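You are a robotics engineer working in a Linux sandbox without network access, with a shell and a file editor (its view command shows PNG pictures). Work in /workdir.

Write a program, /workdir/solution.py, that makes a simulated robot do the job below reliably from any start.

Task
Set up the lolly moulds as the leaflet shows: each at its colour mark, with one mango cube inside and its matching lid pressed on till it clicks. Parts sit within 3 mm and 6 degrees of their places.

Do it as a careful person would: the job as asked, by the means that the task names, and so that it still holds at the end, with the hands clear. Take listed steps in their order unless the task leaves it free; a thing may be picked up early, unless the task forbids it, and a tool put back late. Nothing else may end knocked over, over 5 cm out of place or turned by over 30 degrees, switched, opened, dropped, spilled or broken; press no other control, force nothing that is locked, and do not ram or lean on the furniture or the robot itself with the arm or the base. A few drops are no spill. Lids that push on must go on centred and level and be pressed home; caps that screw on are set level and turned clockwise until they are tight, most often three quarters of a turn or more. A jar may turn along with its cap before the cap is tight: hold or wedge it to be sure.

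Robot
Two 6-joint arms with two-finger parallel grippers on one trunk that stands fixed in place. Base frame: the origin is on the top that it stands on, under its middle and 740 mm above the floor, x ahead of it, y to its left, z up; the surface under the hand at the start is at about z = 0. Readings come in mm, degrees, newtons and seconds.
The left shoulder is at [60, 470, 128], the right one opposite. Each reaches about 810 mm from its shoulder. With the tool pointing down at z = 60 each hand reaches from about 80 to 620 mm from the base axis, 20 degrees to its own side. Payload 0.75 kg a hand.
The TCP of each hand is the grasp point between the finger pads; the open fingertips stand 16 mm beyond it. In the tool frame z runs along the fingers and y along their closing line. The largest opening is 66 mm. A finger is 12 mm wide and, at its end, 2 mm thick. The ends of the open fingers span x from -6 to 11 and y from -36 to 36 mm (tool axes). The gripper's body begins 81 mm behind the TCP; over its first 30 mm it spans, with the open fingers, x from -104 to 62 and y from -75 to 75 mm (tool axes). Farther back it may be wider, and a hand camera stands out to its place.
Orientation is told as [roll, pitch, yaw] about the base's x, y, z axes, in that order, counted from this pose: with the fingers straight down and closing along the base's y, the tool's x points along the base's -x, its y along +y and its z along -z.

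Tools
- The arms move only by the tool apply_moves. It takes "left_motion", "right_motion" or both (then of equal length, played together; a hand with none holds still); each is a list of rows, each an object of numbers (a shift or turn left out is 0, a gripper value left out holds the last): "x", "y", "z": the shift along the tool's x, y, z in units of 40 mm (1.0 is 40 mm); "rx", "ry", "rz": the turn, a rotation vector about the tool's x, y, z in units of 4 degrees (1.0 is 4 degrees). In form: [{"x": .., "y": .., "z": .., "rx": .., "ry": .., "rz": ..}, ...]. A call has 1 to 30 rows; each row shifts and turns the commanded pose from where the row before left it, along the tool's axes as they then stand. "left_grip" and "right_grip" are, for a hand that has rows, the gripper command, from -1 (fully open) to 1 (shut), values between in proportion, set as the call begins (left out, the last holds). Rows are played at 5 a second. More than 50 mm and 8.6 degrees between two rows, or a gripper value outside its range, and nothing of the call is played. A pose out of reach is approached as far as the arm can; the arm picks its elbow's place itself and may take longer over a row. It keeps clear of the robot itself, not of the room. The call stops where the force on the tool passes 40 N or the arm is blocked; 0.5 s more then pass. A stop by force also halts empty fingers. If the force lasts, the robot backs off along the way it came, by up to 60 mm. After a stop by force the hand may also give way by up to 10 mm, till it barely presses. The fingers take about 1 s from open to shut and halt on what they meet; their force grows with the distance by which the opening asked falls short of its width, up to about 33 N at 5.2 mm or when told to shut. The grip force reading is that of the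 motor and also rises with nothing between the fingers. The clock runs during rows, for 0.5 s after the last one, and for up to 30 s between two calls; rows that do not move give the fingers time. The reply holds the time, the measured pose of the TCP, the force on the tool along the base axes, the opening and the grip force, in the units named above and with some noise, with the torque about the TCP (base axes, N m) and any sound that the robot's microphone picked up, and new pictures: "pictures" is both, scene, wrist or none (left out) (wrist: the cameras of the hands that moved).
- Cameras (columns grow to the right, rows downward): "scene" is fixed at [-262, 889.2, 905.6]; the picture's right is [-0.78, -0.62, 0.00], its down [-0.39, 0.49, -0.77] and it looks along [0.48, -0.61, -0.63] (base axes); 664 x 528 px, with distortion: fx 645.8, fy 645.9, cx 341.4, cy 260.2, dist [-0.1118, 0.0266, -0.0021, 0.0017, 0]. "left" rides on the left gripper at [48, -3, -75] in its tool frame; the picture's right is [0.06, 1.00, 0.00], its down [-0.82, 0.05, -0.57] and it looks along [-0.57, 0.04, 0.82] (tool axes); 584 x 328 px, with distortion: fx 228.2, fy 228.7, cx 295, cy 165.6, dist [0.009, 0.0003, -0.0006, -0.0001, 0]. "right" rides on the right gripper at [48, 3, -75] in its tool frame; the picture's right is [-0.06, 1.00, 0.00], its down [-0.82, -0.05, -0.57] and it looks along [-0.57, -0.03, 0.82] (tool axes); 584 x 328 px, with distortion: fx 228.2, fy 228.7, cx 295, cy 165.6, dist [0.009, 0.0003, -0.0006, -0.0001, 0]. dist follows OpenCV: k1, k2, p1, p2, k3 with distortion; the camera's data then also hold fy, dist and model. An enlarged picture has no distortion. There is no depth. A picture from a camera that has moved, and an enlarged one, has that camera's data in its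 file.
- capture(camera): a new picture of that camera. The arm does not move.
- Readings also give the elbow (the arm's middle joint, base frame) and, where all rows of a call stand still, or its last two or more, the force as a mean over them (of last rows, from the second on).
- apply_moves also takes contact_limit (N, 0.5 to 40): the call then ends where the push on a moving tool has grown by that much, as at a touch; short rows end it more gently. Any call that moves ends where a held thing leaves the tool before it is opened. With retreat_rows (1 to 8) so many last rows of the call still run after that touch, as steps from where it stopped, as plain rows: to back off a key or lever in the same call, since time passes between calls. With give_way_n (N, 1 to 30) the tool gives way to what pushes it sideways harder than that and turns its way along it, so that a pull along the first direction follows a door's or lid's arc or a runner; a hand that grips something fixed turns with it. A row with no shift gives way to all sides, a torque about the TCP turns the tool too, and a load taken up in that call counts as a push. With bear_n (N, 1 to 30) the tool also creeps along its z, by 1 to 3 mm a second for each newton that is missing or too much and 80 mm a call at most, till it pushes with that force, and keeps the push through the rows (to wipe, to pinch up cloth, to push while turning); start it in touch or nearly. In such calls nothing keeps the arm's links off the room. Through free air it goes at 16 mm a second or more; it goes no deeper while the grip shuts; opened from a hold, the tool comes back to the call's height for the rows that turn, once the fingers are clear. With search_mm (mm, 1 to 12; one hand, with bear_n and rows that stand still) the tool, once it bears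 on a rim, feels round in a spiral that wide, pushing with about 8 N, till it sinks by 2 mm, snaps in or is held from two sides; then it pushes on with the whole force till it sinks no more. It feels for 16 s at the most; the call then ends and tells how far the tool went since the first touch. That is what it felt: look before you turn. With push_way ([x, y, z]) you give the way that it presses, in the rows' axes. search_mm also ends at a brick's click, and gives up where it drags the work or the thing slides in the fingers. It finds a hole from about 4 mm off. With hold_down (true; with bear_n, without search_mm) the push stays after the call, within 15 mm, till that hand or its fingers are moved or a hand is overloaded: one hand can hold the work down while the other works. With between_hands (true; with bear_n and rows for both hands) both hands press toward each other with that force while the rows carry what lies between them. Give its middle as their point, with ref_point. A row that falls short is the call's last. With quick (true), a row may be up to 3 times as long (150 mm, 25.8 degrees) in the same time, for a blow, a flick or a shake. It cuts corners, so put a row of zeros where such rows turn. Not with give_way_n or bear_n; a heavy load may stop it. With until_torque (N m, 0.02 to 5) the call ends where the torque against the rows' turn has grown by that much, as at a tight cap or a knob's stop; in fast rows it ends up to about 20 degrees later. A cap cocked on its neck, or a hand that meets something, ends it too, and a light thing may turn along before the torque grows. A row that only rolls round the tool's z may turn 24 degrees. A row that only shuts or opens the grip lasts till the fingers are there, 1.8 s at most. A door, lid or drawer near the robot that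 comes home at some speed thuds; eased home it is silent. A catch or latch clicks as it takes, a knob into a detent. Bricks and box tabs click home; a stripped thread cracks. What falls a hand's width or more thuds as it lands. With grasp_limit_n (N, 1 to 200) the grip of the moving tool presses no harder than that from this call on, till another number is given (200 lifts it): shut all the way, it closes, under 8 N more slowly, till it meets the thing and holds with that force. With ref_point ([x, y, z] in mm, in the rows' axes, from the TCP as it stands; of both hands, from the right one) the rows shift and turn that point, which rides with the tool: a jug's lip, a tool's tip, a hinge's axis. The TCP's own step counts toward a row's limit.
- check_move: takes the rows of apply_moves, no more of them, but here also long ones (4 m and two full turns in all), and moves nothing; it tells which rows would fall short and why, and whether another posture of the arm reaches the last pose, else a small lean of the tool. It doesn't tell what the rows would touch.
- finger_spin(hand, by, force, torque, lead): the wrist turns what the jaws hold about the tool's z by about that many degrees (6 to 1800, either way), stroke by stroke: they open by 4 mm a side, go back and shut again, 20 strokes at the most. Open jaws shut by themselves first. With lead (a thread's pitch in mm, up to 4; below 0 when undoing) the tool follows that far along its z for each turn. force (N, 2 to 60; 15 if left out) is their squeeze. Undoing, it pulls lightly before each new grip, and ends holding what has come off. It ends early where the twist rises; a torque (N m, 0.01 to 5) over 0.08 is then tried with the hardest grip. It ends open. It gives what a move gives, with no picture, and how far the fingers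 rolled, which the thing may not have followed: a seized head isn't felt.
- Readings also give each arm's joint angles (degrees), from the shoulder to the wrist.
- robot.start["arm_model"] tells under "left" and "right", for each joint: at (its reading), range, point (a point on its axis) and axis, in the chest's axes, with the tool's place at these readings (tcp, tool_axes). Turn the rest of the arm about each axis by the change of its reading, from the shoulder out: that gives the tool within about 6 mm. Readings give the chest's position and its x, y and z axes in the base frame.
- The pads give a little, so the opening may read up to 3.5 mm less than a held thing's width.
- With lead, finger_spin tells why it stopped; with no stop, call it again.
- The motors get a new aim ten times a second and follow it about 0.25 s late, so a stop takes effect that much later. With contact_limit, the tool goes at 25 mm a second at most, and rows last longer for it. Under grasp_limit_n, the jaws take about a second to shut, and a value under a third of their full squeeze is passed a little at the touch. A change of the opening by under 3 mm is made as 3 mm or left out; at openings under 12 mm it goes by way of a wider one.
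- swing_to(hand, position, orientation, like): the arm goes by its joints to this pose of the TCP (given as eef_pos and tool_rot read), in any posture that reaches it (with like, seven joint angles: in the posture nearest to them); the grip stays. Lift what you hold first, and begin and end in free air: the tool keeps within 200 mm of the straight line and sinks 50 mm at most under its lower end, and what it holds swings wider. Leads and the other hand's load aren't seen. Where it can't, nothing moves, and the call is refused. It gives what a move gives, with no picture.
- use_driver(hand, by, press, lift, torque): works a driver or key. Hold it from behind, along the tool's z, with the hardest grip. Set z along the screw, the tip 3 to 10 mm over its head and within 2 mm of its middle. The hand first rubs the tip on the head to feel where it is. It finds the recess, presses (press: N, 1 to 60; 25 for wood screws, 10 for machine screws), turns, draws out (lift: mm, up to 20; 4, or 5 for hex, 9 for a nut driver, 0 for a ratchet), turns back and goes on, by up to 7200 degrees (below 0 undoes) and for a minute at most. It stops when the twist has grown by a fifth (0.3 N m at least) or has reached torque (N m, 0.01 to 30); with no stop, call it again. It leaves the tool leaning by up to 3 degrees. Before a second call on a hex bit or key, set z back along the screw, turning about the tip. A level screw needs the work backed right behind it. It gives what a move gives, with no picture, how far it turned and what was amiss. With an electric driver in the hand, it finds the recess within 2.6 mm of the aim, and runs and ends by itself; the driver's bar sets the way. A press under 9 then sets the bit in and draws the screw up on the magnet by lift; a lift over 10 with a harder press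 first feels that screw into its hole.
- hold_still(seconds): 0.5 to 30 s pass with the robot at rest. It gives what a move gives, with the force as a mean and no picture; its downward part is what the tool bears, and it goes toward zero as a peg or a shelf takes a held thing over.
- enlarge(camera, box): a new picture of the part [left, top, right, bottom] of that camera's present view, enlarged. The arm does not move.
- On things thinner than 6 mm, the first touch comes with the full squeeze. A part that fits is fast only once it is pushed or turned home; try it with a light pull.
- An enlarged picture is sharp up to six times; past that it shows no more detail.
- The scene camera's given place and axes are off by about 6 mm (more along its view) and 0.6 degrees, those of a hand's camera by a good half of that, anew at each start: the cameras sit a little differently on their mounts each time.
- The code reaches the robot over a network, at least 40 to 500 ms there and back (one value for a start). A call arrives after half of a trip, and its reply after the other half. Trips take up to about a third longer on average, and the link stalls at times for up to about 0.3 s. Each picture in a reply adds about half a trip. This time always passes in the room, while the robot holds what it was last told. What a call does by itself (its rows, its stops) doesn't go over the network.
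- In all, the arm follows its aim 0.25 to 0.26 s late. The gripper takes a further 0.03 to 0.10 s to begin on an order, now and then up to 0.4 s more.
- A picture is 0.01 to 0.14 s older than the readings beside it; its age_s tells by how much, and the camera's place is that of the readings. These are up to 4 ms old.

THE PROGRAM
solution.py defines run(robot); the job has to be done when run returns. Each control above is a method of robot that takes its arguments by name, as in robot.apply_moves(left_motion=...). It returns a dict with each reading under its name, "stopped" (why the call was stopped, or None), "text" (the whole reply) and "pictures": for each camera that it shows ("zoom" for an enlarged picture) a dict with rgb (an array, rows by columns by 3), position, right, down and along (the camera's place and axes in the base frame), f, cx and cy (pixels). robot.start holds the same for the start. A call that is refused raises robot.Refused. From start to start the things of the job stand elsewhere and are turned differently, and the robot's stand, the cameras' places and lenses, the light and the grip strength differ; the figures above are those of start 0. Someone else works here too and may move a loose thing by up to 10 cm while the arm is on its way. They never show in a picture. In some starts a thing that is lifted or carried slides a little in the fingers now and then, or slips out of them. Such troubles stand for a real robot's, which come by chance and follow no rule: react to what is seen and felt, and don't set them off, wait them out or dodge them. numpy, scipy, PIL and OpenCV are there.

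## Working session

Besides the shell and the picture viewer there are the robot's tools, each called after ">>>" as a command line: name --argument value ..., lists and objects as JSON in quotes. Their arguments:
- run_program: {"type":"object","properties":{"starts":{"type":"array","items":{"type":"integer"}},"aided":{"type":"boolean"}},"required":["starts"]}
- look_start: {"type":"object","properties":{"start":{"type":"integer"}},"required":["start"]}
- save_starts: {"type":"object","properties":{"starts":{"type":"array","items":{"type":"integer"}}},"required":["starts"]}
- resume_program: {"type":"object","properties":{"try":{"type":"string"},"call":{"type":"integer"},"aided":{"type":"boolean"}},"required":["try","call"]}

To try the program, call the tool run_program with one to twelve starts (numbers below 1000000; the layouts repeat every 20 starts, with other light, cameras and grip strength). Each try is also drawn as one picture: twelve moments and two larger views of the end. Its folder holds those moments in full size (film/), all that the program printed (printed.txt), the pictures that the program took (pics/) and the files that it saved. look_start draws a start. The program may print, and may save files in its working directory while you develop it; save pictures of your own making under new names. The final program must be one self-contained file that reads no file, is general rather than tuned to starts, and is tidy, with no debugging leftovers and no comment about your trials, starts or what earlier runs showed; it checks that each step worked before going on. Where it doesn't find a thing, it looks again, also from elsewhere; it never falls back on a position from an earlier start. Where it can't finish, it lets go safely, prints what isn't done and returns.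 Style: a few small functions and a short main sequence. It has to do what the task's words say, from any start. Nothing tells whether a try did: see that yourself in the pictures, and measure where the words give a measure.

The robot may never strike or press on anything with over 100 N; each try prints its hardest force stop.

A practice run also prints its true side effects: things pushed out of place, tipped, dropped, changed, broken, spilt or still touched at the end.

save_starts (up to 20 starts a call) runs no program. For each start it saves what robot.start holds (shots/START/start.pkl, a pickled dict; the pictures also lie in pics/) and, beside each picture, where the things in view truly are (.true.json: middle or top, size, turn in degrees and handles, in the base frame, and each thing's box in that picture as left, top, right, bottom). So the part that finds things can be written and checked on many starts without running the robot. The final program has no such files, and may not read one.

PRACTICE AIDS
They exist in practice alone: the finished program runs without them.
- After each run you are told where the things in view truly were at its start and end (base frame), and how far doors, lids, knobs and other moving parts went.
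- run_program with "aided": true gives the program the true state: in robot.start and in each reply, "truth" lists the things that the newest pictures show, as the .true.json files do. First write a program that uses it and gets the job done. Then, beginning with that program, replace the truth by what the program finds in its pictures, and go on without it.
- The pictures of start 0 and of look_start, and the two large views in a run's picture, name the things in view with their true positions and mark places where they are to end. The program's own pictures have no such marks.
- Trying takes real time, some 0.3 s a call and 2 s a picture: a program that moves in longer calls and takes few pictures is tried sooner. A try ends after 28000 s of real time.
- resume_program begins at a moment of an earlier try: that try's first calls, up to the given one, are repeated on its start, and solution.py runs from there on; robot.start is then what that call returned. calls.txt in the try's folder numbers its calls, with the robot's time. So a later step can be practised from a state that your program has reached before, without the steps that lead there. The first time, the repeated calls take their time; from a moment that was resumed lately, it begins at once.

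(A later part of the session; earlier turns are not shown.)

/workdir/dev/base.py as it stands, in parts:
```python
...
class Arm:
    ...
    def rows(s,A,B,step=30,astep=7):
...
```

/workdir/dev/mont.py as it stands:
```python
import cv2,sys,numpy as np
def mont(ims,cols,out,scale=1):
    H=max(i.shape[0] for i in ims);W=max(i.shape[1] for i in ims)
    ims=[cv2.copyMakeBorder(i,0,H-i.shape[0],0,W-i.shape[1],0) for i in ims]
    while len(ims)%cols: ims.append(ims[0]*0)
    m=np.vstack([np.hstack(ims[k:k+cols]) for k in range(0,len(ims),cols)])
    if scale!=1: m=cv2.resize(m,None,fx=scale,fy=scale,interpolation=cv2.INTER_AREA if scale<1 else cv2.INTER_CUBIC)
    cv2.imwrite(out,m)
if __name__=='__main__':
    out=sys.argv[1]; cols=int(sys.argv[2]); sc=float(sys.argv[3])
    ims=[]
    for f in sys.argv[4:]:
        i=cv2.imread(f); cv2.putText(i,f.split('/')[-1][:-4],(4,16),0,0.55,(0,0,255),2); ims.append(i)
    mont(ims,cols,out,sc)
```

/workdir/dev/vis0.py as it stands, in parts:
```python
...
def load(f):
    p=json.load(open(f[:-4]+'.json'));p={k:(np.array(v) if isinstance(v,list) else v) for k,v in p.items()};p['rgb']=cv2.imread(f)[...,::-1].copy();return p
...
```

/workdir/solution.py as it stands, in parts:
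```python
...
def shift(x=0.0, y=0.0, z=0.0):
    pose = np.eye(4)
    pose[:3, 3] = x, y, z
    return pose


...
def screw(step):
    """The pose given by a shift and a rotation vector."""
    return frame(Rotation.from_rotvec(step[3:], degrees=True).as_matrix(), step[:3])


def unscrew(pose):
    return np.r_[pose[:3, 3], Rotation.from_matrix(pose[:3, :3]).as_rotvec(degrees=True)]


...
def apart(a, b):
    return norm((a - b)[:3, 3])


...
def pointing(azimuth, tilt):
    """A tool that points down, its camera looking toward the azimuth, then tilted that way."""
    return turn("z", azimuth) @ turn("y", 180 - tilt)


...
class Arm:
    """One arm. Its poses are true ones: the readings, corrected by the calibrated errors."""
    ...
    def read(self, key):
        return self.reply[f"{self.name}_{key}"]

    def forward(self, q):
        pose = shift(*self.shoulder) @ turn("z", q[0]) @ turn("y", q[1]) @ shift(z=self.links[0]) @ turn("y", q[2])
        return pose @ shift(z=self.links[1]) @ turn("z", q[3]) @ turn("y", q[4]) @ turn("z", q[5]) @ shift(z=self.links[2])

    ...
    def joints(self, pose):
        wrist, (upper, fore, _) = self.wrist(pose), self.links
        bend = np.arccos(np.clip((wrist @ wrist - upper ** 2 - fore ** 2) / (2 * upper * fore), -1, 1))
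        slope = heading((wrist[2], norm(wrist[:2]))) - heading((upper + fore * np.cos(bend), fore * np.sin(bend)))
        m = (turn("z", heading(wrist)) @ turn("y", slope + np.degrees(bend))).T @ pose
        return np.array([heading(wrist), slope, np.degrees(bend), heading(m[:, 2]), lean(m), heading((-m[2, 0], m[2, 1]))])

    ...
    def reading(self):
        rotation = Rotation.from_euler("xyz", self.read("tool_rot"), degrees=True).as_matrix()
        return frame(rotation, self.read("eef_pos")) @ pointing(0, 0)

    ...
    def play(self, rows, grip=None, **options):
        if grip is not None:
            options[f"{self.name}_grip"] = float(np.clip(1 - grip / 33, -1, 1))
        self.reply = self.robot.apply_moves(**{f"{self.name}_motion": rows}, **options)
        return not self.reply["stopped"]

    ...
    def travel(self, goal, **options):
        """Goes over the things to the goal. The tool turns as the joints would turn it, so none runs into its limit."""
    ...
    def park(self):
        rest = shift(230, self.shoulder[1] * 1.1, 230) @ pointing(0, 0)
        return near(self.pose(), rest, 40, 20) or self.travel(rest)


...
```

```bash
cd /workdir; f=runs/007_start3/log.txt; awk -F'[][]' '$2>=53 && $2<=86' $f | cut -c1-200; echo; awk -F'[][]' '$2>=432 && $2<=444' $f | cut -c1-300; echo; grep -n 'bear_n' $f | cut -c1-330
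```

```text
[53]   l n1 <[443.2 322.8 110.9] az-20 t33> F[-6.6  3.3  0. ] w61.9/0.1 g62   left joints allow a turn about the tool's z of: [170.0, -170.0]
[54]   l n2 <[454.1 316.7 101.2] az-20 t34> F[-7.6  2.8  1.3] w61.9/0.0    left joints allow a turn about the tool's z of: [170.0, -170.0]
[55]   l n2 <[462.4 313.4  87.2] az-20 t34> F[-7.2  4.1  0.5] w61.9/0.2    left joints allow a turn about the tool's z of: [180.0, -170.0]
[56]   l n2 <[470.3 308.8  77.7] az-20 t34> F[-7.8  3.3  1.9] w61.9/0.1    left joints allow a turn about the tool's z of: [170.0, -170.0]
[57]   l n1 <[470.8 308.9  77.9] az-21 t34> F[-4.5  1.1 -0.7] w61.9/0.0    left joints allow a turn about the tool's z of: [170.0, -170.0]
[58]   l n1 <[472.6 310.3  78.7] az-20 t35> F[ 4.5 -2.1  1.7] w61.9/0.1    left joints allow a turn about the tool's z of: [170.0, -170.0]
[59]   l n1 <[470.9 311.7  76.8] az-20 t34> F[ 4.6 -1.6 -0.9] w61.9/0.1    left joints allow a turn about the tool's z of: [180.0, -170.0]
[60]   l n1 <[470.2 312.   76.4] az-20 t34> F[ 6.4 -2.3 -1.4] w61.9/0.0    left joints allow a turn about the tool's z of: [170.0, -170.0]
[61]   l n1 <[468.7 311.3  75.4] az-20 t33> F[ 5.2 -2.8 -2.8] w61.9/0.1    left joints allow a turn about the tool's z of: [170.0, -170.0]
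[62]   l n1 <[469.3 310.8  75.9] az-20 t34> F[ 7.4 -4.5 -2.8] w61.9/0.0    left joints allow a turn about the tool's z of: [170.0, -170.0]
[63]   l n4 <[469.3 310.   76.5] az-20 t34> F[ 8.9 -3.   0.1] w42.4/32.8 g0 {'grasp_limit_n': '200'}  left joints allow a turn about the tool's z of: [170.0, -170.0]
[64]   l n4 <[465.  311.1 115.5] az-21 t33> F[ 1.4 -0.3 -7.6] w42.4/32.7    left joints allow a turn about the tool's z of: [170.0, -170.0]
[64] take (left pmould@[471. 310.  44.] <[469.9 310.7  77.6] az-20 t34> <[-1.2  0.  74.9] az-0 t34> 44) -> True
[65]   l n22 <[414.8 -99.5 153.7] az-58 t35> F[ 0.8 -1.6  3.9] w42.4/32.4    left joints allow a turn about the tool's z of: [170.0, -170.0]
[66]   l n2 <[410.5 -97.9 129.9] az-57 t33> F[  5.3 -11.2   3.2] w42.4/33.2    left joints allow a turn about the tool's z of: [170.0, -170.0]
[67]   l n1 <[411.7 -96.9 127.9] az-57 t33> F[ 3.5 -6.5 -2.4] w42.4/33.0    left joints allow a turn about the tool's z of: [170.0, -170.0]
[68]   l n2 <[411.1 -96.7 129.8] az-57 t33> F[ 1.3 -1.8 -6. ] w42.4/32.9    left joints allow a turn about the tool's z of: [170.0, -170.0]
[69]   l n1 <[411.6 -96.4 139.6] az-57 t34> F[ 4.  -6.9 -4.6] w42.4/33.2    left joints allow a turn about the tool's z of: [170.0, -170.0]
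[70] look 24 left <[411.6 -96.4 139.6] az-57 t34>
[70] held True moved in tool axes [-2.1  1.4 -2. ] [-0.  -0.6  0.1]
[70] stand True [ 0.3 -0.3  0.3] 0.43
[70] aim (left (70 -35 purple)) -> <[410.4 -97.5  76.4] az-56 t33>
[71]   l n1 <[412.2 -96.3 143.8] az-56 t34> F[-2.2  3.1 -6.1] w42.4/32.9    left joints allow a turn about the tool's z of: [170.0, -170.0]
[72]   l n2 <[410.5 -98.3 139.9] az-56 t34> F[  6.3 -11.2   3.4] w42.4/33.3    left joints allow a turn about the tool's z of: [170.0, -170.0]
[73]   l n2 <[409.4 -98.1 134.4] az-57 t34> F[ 2.  -3.1  2.9] w42.4/32.8    left joints allow a turn about the tool's z of: [170.0, -170.0]
[74]   l n1 <[408.  -97.7 129.7] az-56 t33> F[-10.6  17.7  -4.4] w42.4/33.4    left joints allow a turn about the tool's z of: [170.0, -170.0]
[75]   l n1 <[409.4 -97.4 128.6] az-56 t33> F[-9.6 17.5 -2.9] w42.4/32.4    left joints allow a turn about the tool's z of: [170.0, -170.0]
[76]   l n1 <[411.4 -97.7 130.5] az-56 t33> F[-11.2  18.5  -3.7] w42.4/33.0    left joints allow a turn about the tool's z of: [170.0, -170.0]
[77]   l n1 <[412.3 -98.2 129.2] az-56 t34> F[ 4.4 -6.2  3.1] w42.4/33.0    left joints allow a turn about the tool's z of: [170.0, -170.0]
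[78]   l n1 <[410.  -98.1 125.9] az-57 t33> F[ 4.8 -9.3  2.7] w42.4/32.3    left joints allow a turn about the tool's z of: [170.0, -170.0]
[79]   l n2 <[410.  -98.  117.7] az-56 t33> F[  5.7 -10.3   2.6] w42.4/32.6    left joints allow a turn about the tool's z of: [170.0, -170.0]
[80]   l n3 <[410.6 -96.6 101.5] az-56 t33> F[  9.  -13.9   1.9] w42.4/32.9    left joints allow a turn about the tool's z of: [170.0, -170.0]
[81]   l n3 <[410.8 -96.8  92.7] az-56 t34> F[  6.2 -10.2   1.8] w42.4/32.8    left joints allow a turn about the tool's z of: [170.0, -170.0]
[82]   l n3 <[410.3 -98.3  88.2] az-57 t34> F[-0.8  1.7  3.2] w42.4/32.3    left joints allow a turn about the tool's z of: [170.0, -170.0]
[83]   l n4 <[410.3 -98.4  87.5] az-57 t34> F[-1.1  2.4  2.6] w56.4/0.1 g56   left joints allow a turn about the tool's z of: [170.0, -170.0]
[84]   l n3 <[409.4 -97.5 107.6] az-57 t33> F[-3.3  6.5 -4.2] w56.4/0.0    left joints allow a turn about the tool's z of: [170.0, -170.0]
[85]   l n3 <[385.2 -55.9 149. ] az-56 t33> F[ 10.9 -16.2   1.2] w66.0/0.0 g66   left joints allow a turn about the tool's z of: [170.0, -170.0]
[86] look 25 left <[385.2 -55.9 149. ] az-56 t33>
[86] stand True [1.8 3.4 2.2] -2.48
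[86] put (left (70 -35 purple) <[410.4 -97.5  76.4] az-56 t33>) -> True
[86] serve (mould (70 -35 purple)) -> True
[86] best_take (mould (0 -35 orange)) -> (left omould@[471. 149.  43.] <[469.9 148.8  77.3] az-7 t34> <[-1.2  0.  74.9] az-0 t34> 44)

[432]   r n2 <[401.3 -28.  125.1] az-176 t13> F[0.4 2.1 4.1] w10.9/32.9    right joints allow a turn about the tool's z of: [300.0, -40.0]
[433]   r n1 <[401.1 -28.3 123.1] az-176 t13> F[-5.5 -6.9 -1.1] w10.9/32.7    right joints allow a turn about the tool's z of: [300.0, -40.0]
[434]   r n1 <[402.3 -29.4 122.9] az-176 t13> F[3.4 4.9 3.1] w10.9/33.4    right joints allow a turn about the tool's z of: [300.0, -40.0]
[435]   r n1 <[401.6 -28.  121.7] az-177 t13> F[2.3 3.  1.9] w10.9/32.8    right joints allow a turn about the tool's z of: [300.0, -50.0]
[436]   r n1 <[401.4 -28.2 121.8] az-177 t13> F[4.6 7.  0.1] w10.9/33.9    right joints allow a turn about the tool's z of: [300.0, -40.0]
[437]   r n1 <[401.2 -28.9 122.1] az-176 t13> F[ 0.9  1.2 -2. ] w10.9/33.1    right joints allow a turn about the tool's z of: [300.0, -40.0]
[438]   r n1 <[401.3 -29.6 121.9] az-176 t13> F[13.5 18.3  2.8] w10.9/32.9    right joints allow a turn about the tool's z of: [300.0, -40.0]
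[439]   r n1 <[401.2 -29.5 122.1] az-176 t13> F[ 4.1  5.4 -0.4] w10.9/32.7    right joints allow a turn about the tool's z of: [300.0, -40.0]
[440]   r n2 <[402.4 -27.7 118.7] az-176 t13> F[11.8 17.4  3.7] w10.9/33.5    right joints allow a turn about the tool's z of: [300.0, -50.0]
[441]   r n15 <[405.2 -25.9 116.4] az-177 t17> F[-4.4 -3.4 31.8] w11.2/32.9  {'bear_n': '28', 'push_way': '(-0.2 0.0 1.0)'}  right joints allow a turn about the tool's z of: [300.0, -50.0] heard: snap
[442]   r n4 <[405.1 -22.  107.2] az-177 t17> F[-3.3 -3.2 18.9] w25.5/0.2 g25   right joints allow a turn about the tool's z of: [300.0, -50.0]
[443]   r n3 <[402.2 -26.7 115.2] az-177 t14> F[ -9.  -12.4  -4.1] w25.2/0.1    right joints allow a turn about the tool's z of: [300.0, -50.0]
[444]   r n4 <[382.8 -30.1 187.5] az-177 t12> F[ 1.1  0.9 -5.8] w65.3/0.1 g66   right joints allow a turn about the tool's z of: [300.0, -40.0]

587:[441]   r n15 <[405.2 -25.9 116.4] az-177 t17> F[-4.4 -3.4 31.8] w11.2/32.9  {'bear_n': '28', 'push_way': '(-0.2 0.0 1.0)'}  right joints allow a turn about the tool's z of: [300.0, -50.0] heard: snap
634:[476]   r n15 <[350.5 -28.3 116.9] az3 t3> F[ 3.7  4.9 31.6] w12.2/33.0  {'bear_n': '28', 'push_way': '(-0.0 -0.0 1.0)'}  right joints allow a turn about the tool's z of: [120.0, -220.0]
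676:[507]   r n15 <[421.1 -96.7 117.9] az3 t3> F[ 0.7 -1.  32.9] w11.2/33.5  {'bear_n': '28', 'push_way': '(-0.0 -0.0 1.0)'}  right joints allow a turn about the tool's z of: [130.0, -210.0] heard: snap
729:[547]   r n15 <[275.5 -33.8 115.8] az3 t3> F[-1.5 -3.  31.5] w11.2/32.9  {'bear_n': '28', 'push_way': '(-0.0 -0.0 1.0)'}  right joints allow a turn about the tool's z of: [110.0, -230.0] heard: snap
770:[577]   r n15 <[350.6 -99.9 117. ] az3 t3> F[-2.7 -3.9 32.3] w10.9/33.0  {'bear_n': '28', 'push_way': '(-0.1 0.0 1.0)'}  right joints allow a turn about the tool's z of: [120.0, -220.0] heard: snap
813:[609]   r n15 <[ 280.  -103.3  116.3] az4 t2> F[-1.8 -4.4 31.2] w11.2/32.5  {'bear_n': '28', 'push_way': '(-0.0 -0.0 1.0)'}  right joints allow a turn about the tool's z of: [120.0, -230.0] heard: snap
```

```bash
cd /workdir; cat > /tmp/t3.py <<'E'
def run(robot):
    import pickle
    out={}
    rng=np.random.default_rng(0)
    arms=[Arm(robot,n) for n in ('left','right')]
    def rowsto(a,b,n=1):
        way,spin=b[:3,3]-a[:3,3],unscrew(inv(a)@b)[3:];rows=[]
        for _ in range(n):
            row=np.r_[way@a[:3,:3],spin]/n;rows.append(dict(zip(("x","y","z","rx","ry","rz"),(row/((40,)*3+(4,)*3)).tolist())));a=a@screw(row)
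        return rows
    for arm,poses in ((arms[0],[shift(410,-50,190)@pointing(-55,34),shift(300,300,200)@pointing(-20,0)]),(arms[1],[shift(400,-200,200)@pointing(10,0)])):
        cmd=arm.reading();L=[]
        def to(q,n=None):
            nonlocal cmd
            g=arm.forward(q);n=n or int(max(apart(g,cmd)/30,norm(unscrew(inv(cmd)@g)[3:])/7))+1
            arm.play(rowsto(cmd,g,n));cmd=g
            L.append((q,arm.joints(arm.reading()),np.r_[arm.read('ft_force'),arm.read('moment')],arm.reading()))
        for P in poses:
            q0=arm.joints(P);to(q0)
            for a in list(np.arange(0.4,2.5,.4))+list(np.arange(2.0,-2.5,-.4))+list(np.arange(-2.0,.1,.4)): to(q0+a*np.array([1,1,1,1,1,1.]))
            for i in range(25): to(q0+rng.uniform(-2,2,6))
        to(arm.joints(shift(230,arm.shoulder[1]*1.1,230)@pointing(0,0)))
        out[arm.name]=L
    pickle.dump(out,open('fr.pkl','wb'))
E
cat src/[a-d]_*.py /tmp/t3.py > solution.py
```

```text
(no output)
```

>>> run_program --starts '[3,14]'

```text
start 3: the program ran to its end; ended at 135 s after 152 calls; force stops 0; side effects: none; picture: runs/008_start3/film.png
truly, at the start (base frame, mm): lolly stand middle [337.0, -68.0, 26.0], turned 3.0 degrees; lolly mould middle [383.0, 230.0, 45.0], turned -90.0 degrees; mango cube middle [250.0, 285.0, 17.0], turned -90.0 degrees; lolly mould middle [468.0, 230.0, 45.0], turned -90.0 degrees; mango cube middle [292.0, 285.0, 17.0], turned -90.0 degrees; lolly mould middle [383.0, 150.0, 45.0], turned -90.0 degrees; mango cube middle [250.0, 230.0, 17.0], turned -90.0 degrees; lolly mould middle [468.0, 150.0, 45.0], turned -90.0 degrees; mango cube middle [292.0, 230.0, 17.0], turned -90.0 degrees; lolly mould middle [383.0, 310.0, 45.0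], turned -90.0 degrees; mango cube middle [250.0, 175.0, 17.0], turned -90.0 degrees; lolly mould middle [468.0, 310.0, 45.0], turned -90.0 degrees; mango cube middle [292.0, 175.0, 17.0], turned -90.0 degrees; stick lid middle [434.0, -312.0, 55.0], turned -106.0 degrees; stick lid middle [347.0, -288.0, 55.0], turned -106.0 degrees; stick lid middle [390.0, -466.0, 55.0], turned -106.0 degrees
truly, at the end (base frame, mm): lolly stand middle [337.0, -68.0, 26.0], turned 3.0 degrees; lolly mould middle [383.0, 230.0, 45.0], turned -90.0 degrees; mango cube middle [250.0, 285.0, 17.0], turned -90.0 degrees; lolly mould middle [468.0, 230.0, 45.0], turned -90.0 degrees; mango cube middle [292.0, 285.0, 17.0], turned -90.0 degrees; lolly mould middle [383.0, 150.0, 45.0], turned -90.0 degrees; mango cube middle [250.0, 230.0, 17.0], turned -90.0 degrees; lolly mould middle [468.0, 150.0, 45.0], turned -90.0 degrees; mango cube middle [292.0, 230.0, 17.0], turned -90.0 degrees; lolly mould middle [383.0, 310.0, 45.0], turned -90.0 degrees; mango cube middle [250.0, 175.0, 17.0], turned -90.0 degrees; lolly mould middle [468.0, 310.0, 45.0], turned -90.0 degrees; mango cube middle [292.0, 175.0, 17.0], turned -90.0 degrees; stick lid middle [434.0, -312.0, 55.0], turned -106.0 degrees; stick lid middle [347.0, -288.0, 55.0], turned -106.0 degrees; stick lid middle [390.0, -466.0, 55.0], turned -106.0 degrees

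start 14: the program ran to its end; ended at 151 s after 152 calls; force stops 0; side effects: none; picture: runs/008_start14/film.png
truly, at the start (base frame, mm): lolly stand middle [390.0, 37.0, 26.0], turned -95.0 degrees; lolly mould middle [383.0, 330.0, 45.0], turned -90.0 degrees; mango cube middle [250.0, 385.0, 17.0], turned -90.0 degrees; lolly mould middle [468.0, 330.0, 45.0], turned -90.0 degrees; mango cube middle [292.0, 385.0, 17.0], turned -90.0 degrees; lolly mould middle [383.0, 250.0, 45.0], turned -90.0 degrees; mango cube middle [250.0, 330.0, 17.0], turned -90.0 degrees; lolly mould middle [468.0, 250.0, 45.0], turned -90.0 degrees; mango cube middle [292.0, 330.0, 17.0], turned -90.0 degrees; lolly mould middle [383.0, 410.0, 45.0], turned -90.0 degrees; mango cube middle [250.0, 275.0, 17.0], turned -90.0 degrees; lolly mould middle [468.0, 410.0, 45.0], turned -90.0 degrees; mango cube middle [292.0, 275.0, 17.0], turned -90.0 degrees; stick lid middle [415.0, -217.0, 55.0], turned -96.0 degrees; stick lid middle [325.0, -208.0, 55.0], turned -96.0 degrees; stick lid middle [399.0, -376.0, 55.0], turned -96.0 degrees
truly, at the end (base frame, mm): lolly stand middle [390.0, 37.0, 26.0], turned -95.0 degrees; lolly mould middle [383.0, 330.0, 45.0], turned -90.0 degrees; mango cube middle [250.0, 385.0, 17.0], turned -90.0 degrees; lolly mould middle [468.0, 330.0, 45.0], turned -90.0 degrees; mango cube middle [292.0, 385.0, 17.0], turned -90.0 degrees; lolly mould middle [383.0, 250.0, 45.0], turned -90.0 degrees; mango cube middle [250.0, 330.0, 17.0], turned -90.0 degrees; lolly mould middle [468.0, 250.0, 45.0], turned -90.0 degrees; mango cube middle [292.0, 330.0, 17.0], turned -90.0 degrees; lolly mould middle [383.0, 410.0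, 45.0], turned -90.0 degrees; mango cube middle [250.0, 275.0, 17.0], turned -90.0 degrees; lolly mould middle [468.0, 410.0, 45.0], turned -90.0 degrees; mango cube middle [292.0, 275.0, 17.0], turned -90.0 degrees; stick lid middle [415.0, -217.0, 55.0], turned -96.0 degrees; stick lid middle [325.0, -208.0, 55.0], turned -96.0 degrees; stick lid middle [399.0, -376.0, 55.0], turned -96.0 degrees
```

```bash
cd /workdir; cat > /tmp/f.py <<'E'
import pickle,numpy as np,cv2,sys
sys.path.insert(0,'dev')
from mont import mont
np.set_printoptions(precision=2,suppress=True,linewidth=200)
ims=[]
for run in ('008_start3','008_start14'):
    D=pickle.load(open(f'runs/{run}/fr.pkl','rb'))
    for name,k in (('left',0),('left',1),('right',0)):
        L=D[name][50*k:50*k+50];c=np.array([l[0] for l in L]);m=np.array([l[1] for l in L]);q0=c[0]
        for j in range(6):
            im=np.full((200,230,3),255,np.uint8);x=c[:,j]-q0[j];y=(c-m)[:,j]
            for g in np.arange(-2,2.1,.5): cv2.line(im,(0,int(100-g*45)),(230,int(100-g*45)),(200,200,200) if g else (90,90,90))
            p=np.c_[115+x*45,100-y*45].astype(np.int32)
            cv2.polylines(im,[p[:25]],False,(200,0,0))
            for i in range(len(p)): cv2.circle(im,tuple(p[i]),2,(200,0,0) if i<25 else (0,0,255) if abs(m[i,j]-m[i-1,j])>.1 else (0,170,0),-1)
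            cv2.putText(im,f'{run[9:]}{name[0]}{k} j{j}',(2,12),0,.45,0)
            ims.append(im)
mont(ims,6,'/tmp/z.png')
E
python3 /tmp/f.py
```

```text
(no output)
```

View /tmp/z.png

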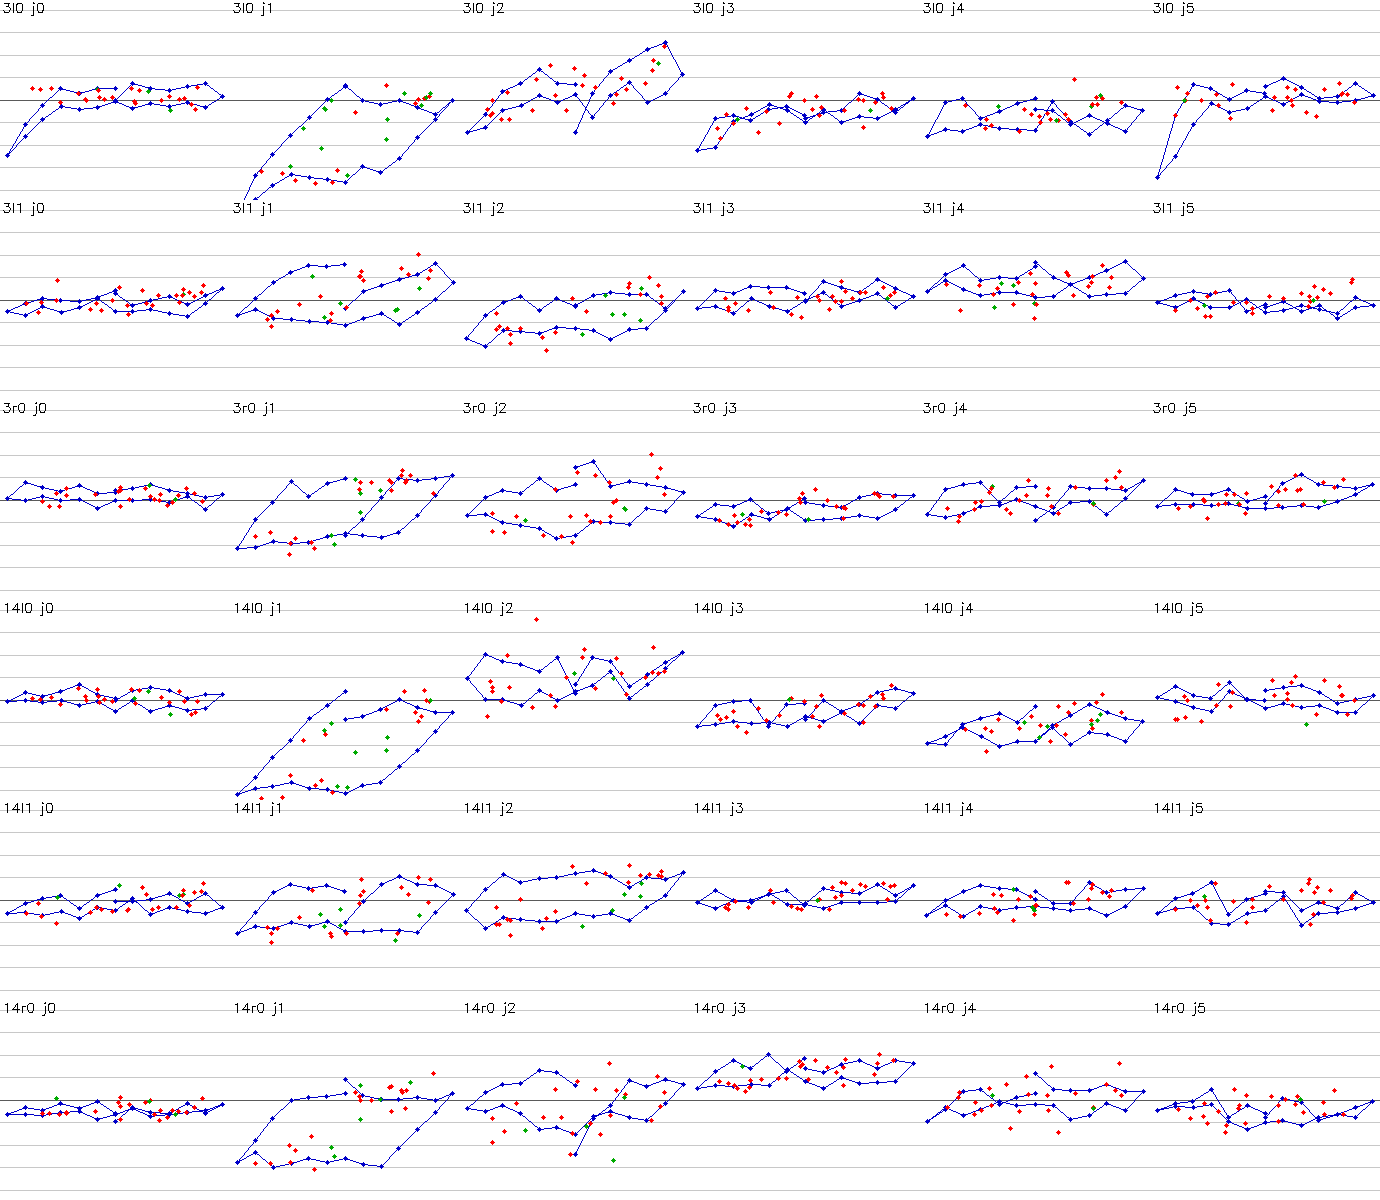

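```bash
cd /workdir; cat > /tmp/t3.py <<'E'
def run(robot):
    import pickle
    np.set_printoptions(precision=2,suppress=True,linewidth=200)
    arms=[Arm(robot,n) for n in ('left','right')];arms[1].park();arm=arms[0]
    arm.travel(shift(410,-50,190)@pointing(-55,34));f=open('o.txt','w');q0=arm.joints(arm.reading());p0=arm.reading()[:3,3]
    def st(tag): print(tag,arm.joints(arm.reading())-q0,arm.reading()[:3,3]-p0,np.array(arm.read('joint angles')),arm.read('ft_force'),file=f)
    for i in range(4): arm.reply=robot.hold_still(seconds=1);st('hold')
    for i in range(8): arm.play([{}]);st('zero')
    for i in range(4): arm.play([{}]*5);st('zero5')
    for i in range(10): arm.play([{'y':0.3/40}]);st('y.3')
    for i in range(8): arm.play([{'rz':0.05}]);st('rz.2')
    for i in range(8): arm.play([{'y':-1/40}]);st('y-1')
    for i in range(8): arm.play([{'y':-1/40},{},{}]);st('y-1,0,0')
    for i in range(6): arm.play([{'y':1/40}],contact_limit=30);st('y1cl')
    for i in range(8): arm.play([{'y':5/40},{'y':-5/40}]);st('y+-5')
E
cat src/[a-d]_*.py /tmp/t3.py > solution.py
```

```text
(no output)
```

>>> run_program --starts '[3]'

```text
start 3: the program ran to its end; ended at 70 s after 66 calls; force stops 0; side effects: none; picture: runs/009_start3/film.png
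truly, at the start (base frame, mm): lolly stand middle [337.0, -68.0, 26.0], turned 3.0 degrees; lolly mould middle [383.0, 230.0, 45.0], turned -90.0 degrees; mango cube middle [250.0, 285.0, 17.0], turned -90.0 degrees; lolly mould middle [468.0, 230.0, 45.0], turned -90.0 degrees; mango cube middle [292.0, 285.0, 17.0], turned -90.0 degrees; lolly mould middle [383.0, 150.0, 45.0], turned -90.0 degrees; mango cube middle [250.0, 230.0, 17.0], turned -90.0 degrees; lolly mould middle [468.0, 150.0, 45.0], turned -90.0 degrees; mango cube middle [292.0, 230.0, 17.0], turned -90.0 degrees; lolly mould middle [383.0, 310.0, 45.0], turned -90.0 degrees; mango cube middle [250.0, 175.0, 17.0], turned -90.0 degrees; lolly mould middle [468.0, 310.0, 45.0], turned -90.0 degrees; mango cube middle [292.0, 175.0, 17.0], turned -90.0 degrees; stick lid middle [434.0, -312.0, 55.0], turned -106.0 degrees; stick lid middle [347.0, -288.0, 55.0], turned -106.0 degrees; stick lid middle [390.0, -466.0, 55.0], turned -106.0 degrees
truly, at the end (base frame, mm): lolly stand middle [337.0, -68.0, 26.0], turned 3.0 degrees; lolly mould middle [383.0, 230.0, 45.0], turned -90.0 degrees; mango cube middle [250.0, 285.0, 17.0], turned -90.0 degrees; lolly mould middle [468.0, 230.0, 45.0], turned -90.0 degrees; mango cube middle [292.0, 285.0, 17.0], turned -90.0 degrees; lolly mould middle [383.0, 150.0, 45.0], turned -90.0 degrees; mango cube middle [250.0, 230.0, 17.0], turned -90.0 degrees; lolly mould middle [468.0, 150.0, 45.0], turned -90.0 degrees; mango cube middle [292.0, 230.0, 17.0], turned -90.0 degrees; lolly mould middle [383.0, 310.0, 45.0], turned -90.0 degrees; mango cube middle [250.0, 175.0, 17.0], turned -90.0 degrees; lolly mould middle [468.0, 310.0, 45.0], turned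 -90.0 degrees; mango cube middle [292.0, 175.0, 17.0], turned -90.0 degrees; stick lid middle [434.0, -312.0, 55.0], turned -106.0 degrees; stick lid middle [347.0, -288.0, 55.0], turned -106.0 degrees; stick lid middle [390.0, -466.0, 55.0], turned -106.0 degrees
```

```bash
cd /workdir; cat runs/009_start3/o.txt | sed 's/  */ /g'
```

```text
hold [-0. 0.06 -0.14 0. 0.08 -0. ] [ 0.1 -0.2 0.2] [56.2 33.2 0. 55.1 -1.1 58.2 1.5] [-7.8, 10.7, -2.9]
hold [-0.01 0.12 -0.27 0. 0.14 -0. ] [ 0.2 -0.4 0.3] [56.2 33.2 0. 55. -1.1 58.2 1.5] [-7.2, 10.2, -1.8]
hold [-0.01 0.01 -0.05 0.01 -0.06 -0.01] [ 0.1 -0.3 0.4] [56.2 33.2 0. 55. -1.1 58.2 1.5] [-6.3, 9.9, -1.5]
hold [-0.01 0.07 -0.15 0.01 -0.01 -0.02] [ 0.2 -0.5 0.4] [56.2 33.3 0. 54.9 -1.1 58.2 1.5] [-6.6, 8.5, -0.6]
zero [-0.02 0.09 -0.19 0.01 0. -0.02] [ 0.2 -0.6 0.4] [56.2 33.3 0. 54.9 -1.1 58.1 1.5] [-5.3, 8.4, -1.6]
zero [-0.02 0.09 -0.19 0.01 0. -0.02] [ 0.2 -0.6 0.4] [56.2 33.3 0. 54.9 -1.1 58.1 1.5] [-6.0, 7.0, -2.0]
zero [-0.03 0.11 -0.23 0.02 0.02 -0.03] [ 0.2 -0.7 0.4] [56.2 33.3 0. 54.9 -1.1 58.1 1.5] [-6.1, 7.5, -1.1]
zero [-0.03 0.05 -0.09 0.03 -0.16 -0.04] [ 0.2 -0.8 0.4] [56.2 33.3 0. 54.9 -1.1 58.1 1.5] [-5.0, 7.6, -0.9]
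zero [-0.02 0.07 -0.12 0.02 -0.15 -0.03] [ 0.3 -0.8 0.4] [56.2 33.3 0. 54.8 -1.1 58.1 1.5] [-4.5, 6.7, -0.8]
zero [-0.04 0.11 -0.24 0.03 -0.08 -0.04] [ 0.3 -1. 0.6] [56.2 33.3 0. 54.8 -1.1 58.1 1.5] [-4.8, 5.6, -1.3]
zero [-0.04 0.11 -0.24 0.03 -0.08 -0.04] [ 0.3 -1. 0.6] [56.2 33.3 0. 54.8 -1.1 58.1 1.5] [-4.6, 6.7, -1.2]
zero [-0.04 0.14 -0.28 0.03 -0.06 -0.05] [ 0.3 -1.1 0.6] [56.2 33.4 0. 54.8 -1.1 58.1 1.5] [-3.8, 5.4, -0.1]
zero5 [-0.05 0.16 -0.29 0.04 -0.06 -0.06] [ 0.3 -1.2 0.5] [56.2 33.4 0. 54.8 -1.1 58.1 1.5] [-4.4, 5.5, 0.2]
zero5 [-0.05 0.18 -0.33 0.04 -0.05 -0.06] [ 0.3 -1.3 0.5] [56.2 33.4 0. 54.8 -1.1 58.1 1.5] [-3.9, 4.9, -0.5]
zero5 [-0.05 0.22 -0.38 0.04 -0.04 -0.06] [ 0.4 -1.4 0.4] [56.2 33.4 0. 54.8 -1.1 58.1 1.5] [-3.4, 4.8, -0.5]
zero5 [-0.05 0.22 -0.36 0.04 -0.06 -0.06] [ 0.4 -1.4 0.3] [56.2 33.4 0. 54.7 -1.1 58.1 1.5] [-2.0, 5.1, -0.1]
y.3 [-0.06 0.24 -0.4 0.04 -0.04 -0.07] [ 0.4 -1.5 0.3] [56.2 33.4 0. 54.7 -1.1 58.1 1.5] [-1.7, 4.2, 0.6]
y.3 [-0.04 0.23 -0.32 -0.1 -0.11 0.19] [ 0.2 -1.6 0. ] [56.2 33.4 0. 54.7 -1. 58.1 1.3] [-6.7, 9.4, -2.1]
y.3 [-0.06 0.23 -0.34 -0.02 -0.09 0.05] [ 0.2 -1.6 0.1] [56.2 33.5 0. 54.7 -1. 58.1 1.3] [-6.5, 9.3, -2.8]
y.3 [-0.06 0.27 -0.4 -0.02 -0.06 0.05] [ 0.3 -1.7 0.1] [56.2 33.5 0. 54.7 -1. 58.1 1.3] [-6.7, 8.2, -2.8]
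y.3 [-0.06 0.27 -0.4 -0.02 -0.06 0.05] [ 0.3 -1.7 0.1] [56.2 33.5 0. 54.7 -1. 58.1 1.3] [-5.3, 9.6, -2.7]
y.3 [-0.06 0.27 -0.4 -0.02 -0.06 0.05] [ 0.3 -1.7 0.1] [56.2 33.5 0. 54.7 -1. 58.1 1.3] [-5.4, 8.4, -3.5]
y.3 [-0.05 0.3 -0.47 -0.03 -0.04 0.05] [ 0.4 -1.8 0.1] [56.2 33.5 0. 54.6 -1. 58.1 1.3] [-5.7, 7.8, -1.8]
y.3 [-0.05 0.31 -0.48 -0.1 -0.03 0.18] [ 0.3 -1.9 0.1] [56.2 33.5 0. 54.6 -0.9 58.1 1.2] [-5.9, 7.7, -1.9]
y.3 [-0.04 0.33 -0.53 -0.1 -0. 0.19] [ 0.4 -1.9 0.2] [56.2 33.5 0. 54.6 -0.9 58.1 1.2] [-6.3, 7.0, -1.9]
y.3 [-0.04 0.33 -0.53 -0.1 -0. 0.19] [ 0.4 -1.9 0.2] [56.2 33.5 0. 54.6 -0.9 58.1 1.2] [-5.9, 6.6, -2.4]
rz.2 [ 0.09 0.34 -0.59 -0.19 0.04 0.34] [ 1.4 -1.3 0.4] [56.1 33.5 0. 54.6 -0.9 58.1 1.1] [-3.6, 4.7, -1.9]
rz.2 [ 0.09 0.34 -0.57 -0.19 0.02 0.34] [ 1.4 -1.3 0.3] [56.1 33.5 0. 54.6 -0.9 58.1 1.1] [-4.0, 4.8, -1.6]
rz.2 [ 0.16 0.45 -1.09 -0.41 0.73 1.19] [ 1.2 -0.8 1.5] [56.1 33.7 0. 54. -0.8 58.8 0.4] [-10.2, 15.3, -3.8]
rz.2 [ 0.14 0.45 -1.1 -0.33 0.73 1.05] [ 1.2 -0.8 1.5] [56.1 33.7 0. 54. -0.8 58.8 0.4] [-2.2, 3.4, 0.6]
rz.2 [ 0.13 0.51 -1.15 0.02 0.42 1.02] [ 2.6 -1.2 1.8] [56.1 33.7 0. 54. -1.1 58.5 0.4] [0.8, -1.2, 2.6]
rz.2 [ 0.15 0.51 -1.11 -0.06 0.38 1.16] [ 2.6 -1.2 1.6] [56.1 33.7 0. 54. -1.1 58.5 0.4] [-0.5, 1.8, 1.1]
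rz.2 [ 0.12 0.49 -1.08 0.04 0.57 1.59] [ 2.2 -0.7 1.3] [56.1 33.7 0. 54. -1.1 58.7 -0.1] [-6.3, 10.0, -3.7]
rz.2 [ 0.12 0.49 -1.08 0.04 0.57 1.59] [ 2.2 -0.7 1.3] [56.1 33.7 0. 54. -1.1 58.7 -0.1] [-6.2, 9.6, -2.1]
y-1 [ 0.12 0.53 -1.17 0.04 0.71 1.59] [ 2.1 -0.6 1.2] [56.1 33.7 0. 54. -1.1 58.8 -0.1] [-6.4, 7.9, -3.2]
y-1 [ 0.12 0.53 -1.15 0.04 0.69 1.59] [ 2.1 -0.6 1.1] [56.1 33.7 0. 54. -1.1 58.8 -0.1] [-5.8, 9.1, -3.5]
y-1 [ 0.04 0.61 -1.28 0.09 0.75 1.5 ] [ 1.7 -1.2 1.1] [56.1 33.7 0. 54. -1.1 58.8 -0.1] [-5.6, 7.2, -2.0]
y-1 [-0.05 0.61 -1.29 0.15 0.76 1.39] [ 1. -1.7 1.1] [56.3 33.8 0. 53.9 -1.2 58.8 0.1] [-5.1, 7.6, -0.6]
y-1 [-0.22 0.53 -1.12 0.26 0.67 1.19] [-0.4 -2.3 0.9] [56.4 33.8 0. 53.9 -1.3 58.9 0.2] [-7.5, 11.8, -4.2]
y-1 [-0.32 0.53 -1.13 0.32 0.68 1.07] [-1.2 -2.8 1. ] [56.5 33.8 0. 53.9 -1.4 58.9 0.3] [-6.8, 10.9, -3.1]
y-1 [-0.47 0.59 -1.23 0.35 0.73 1.02] [-2.3 -3.8 1. ] [56.7 33.8 0. 53.9 -1.4 58.9 0.5] [-6.1, 11.3, -2.5]
y-1 [-0.59 0.59 -1.23 0.5 0.73 0.76] [-3.1 -4.3 1. ] [56.8 33.8 0. 53.9 -1.5 58.9 0.6] [-7.1, 11.6, -3.1]
y-1,0,0 [-0.73 0.62 -1.28 0.59 0.76 0.6 ] [-4.1 -5.1 1. ] [56.9 33.8 0. 53.8 -1.6 58.9 0.8] [-6.9, 11.4, -3.9]
y-1,0,0 [-0.74 0.64 -1.32 0.59 0.78 0.59] [-4.1 -5.2 1. ] [56.9 33.8 0. 53.8 -1.6 58.9 0.8] [-4.8, 9.2, -2.4]
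y-1,0,0 [-0.88 0.68 -1.38 0.68 0.81 0.43] [-5.1 -6. 1. ] [57. 33.9 0. 53.8 -1.7 58.9 1. ] [-2.0, 4.1, 0.9]
y-1,0,0 [-0.98 0.71 -1.47 0.75 0.86 0.31] [-5.8 -6.6 1.1] [57.2 33.9 0. 53.8 -1.8 58.9 1.2] [-4.1, 6.7, -0.1]
y-1,0,0 [-1.09 0.63 -1.26 0.82 0.74 0.17] [-6.8 -6.9 0.8] [57.3 33.9 0. 53.8 -1.9 58.9 1.3] [-4.0, 7.8, -1.5]
y-1,0,0 [-1.22 0.62 -1.25 0.9 0.74 0.02] [-7.8 -7.5 0.8] [57.4 33.9 0. 53.7 -1.9 58.9 1.4] [-6.7, 11.2, -3.8]
y-1,0,0 [-1.3 0.72 -1.41 0.95 0.8 -0.07] [-8.2 -8.2 0.7] [57.5 33.9 0. 53.7 -2. 59. 1.5] [-6.8, 11.0, -3.0]
y-1,0,0 [-1.42 0.71 -1.4 1.03 0.81 -0.2 ] [-9.1 -8.7 0.8] [57.6 33.9 0. 53.6 -2. 59. 1.6] [-6.9, 12.4, -3.4]
y1cl [-1.42 0.73 -1.44 1.03 0.83 -0.21] [-9.1 -8.8 0.8] [57.6 34. 0. 53.6 -2. 59. 1.6] [-6.1, 11.2, -3.3]
y1cl [-1.42 0.73 -1.44 1.03 0.83 -0.21] [-9.1 -8.8 0.8] [57.6 34. 0. 53.6 -2. 59. 1.6] [-3.4, 4.3, -0.9]
y1cl [-1.43 0.75 -1.46 1.03 0.82 -0.21] [-9.1 -8.9 0.7] [57.6 34. 0. 53.6 -2. 59. 1.6] [-8.0, 12.0, -3.6]
y1cl [-1.35 0.83 -1.46 0.93 0.54 -0.02] [-8.2 -9.4 0.4] [57.5 34. 0. 53.7 -2. 58.6 1.4] [2.3, -4.5, 1.7]
y1cl [-1.19 0.77 -1.15 0.83 0.18 0.16] [-6.9 -8.7 -0.5] [57.4 34. 0. 54. -1.9 58.3 1.3] [0.4, -1.7, 2.2]
y1cl [-1.09 0.77 -1.13 0.76 0.16 0.28] [-6.1 -8.2 -0.6] [57.3 34. 0. 54. -1.8 58.3 1.2] [1.2, -2.7, 1.0]
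y+-5 [-0.7 0.79 -1.15 0.45 0.25 0.68] [-3.4 -6.2 -0.9] [56.9 34. 0. 54. -1.6 58.3 0.8] [1.4, -1.9, 1.0]
y+-5 [-0.74 0.79 -1.09 0.48 0.19 0.64] [-3.7 -6.4 -1.2] [56.9 34. 0. 54. -1.6 58.3 0.9] [2.3, -2.6, 1.8]
y+-5 [-0.76 0.82 -1.12 0.5 0.2 0.61] [-3.8 -6.6 -1.3] [57. 34. 0. 54.1 -1.6 58.3 0.9] [0.5, 0.0, -0.1]
y+-5 [-0.79 0.83 -1.11 0.57 0.18 0.63] [-3.9 -6.7 -1.4] [57. 34. 0. 54.1 -1.6 58.3 0.8] [2.1, -2.9, 1.4]
y+-5 [-0.78 0.82 -1.08 0.56 0.15 0.64] [-3.8 -6.6 -1.5] [57. 34. 0. 54.1 -1.6 58.3 0.8] [2.5, -5.0, 2.5]
y+-5 [-0.77 0.8 -1. 0.56 0.1 0.65] [-3.8 -6.5 -1.7] [57. 34. 0. 54.1 -1.6 58.3 0.8] [3.7, -5.4, 3.7]
y+-5 [-0.79 0.82 -1.05 0.52 0.23 0.58] [-4.2 -6.5 -1.8] [57. 34. 0. 54.2 -1.7 58.3 1. ] [4.7, -8.0, 3.8]
y+-5 [-0.76 0.8 -1. 0.5 0.2 0.61] [-4. -6.3 -1.9] [57. 34. 0. 54.2 -1.6 58.3 0.8] [2.5, -2.9, 0.6]
```

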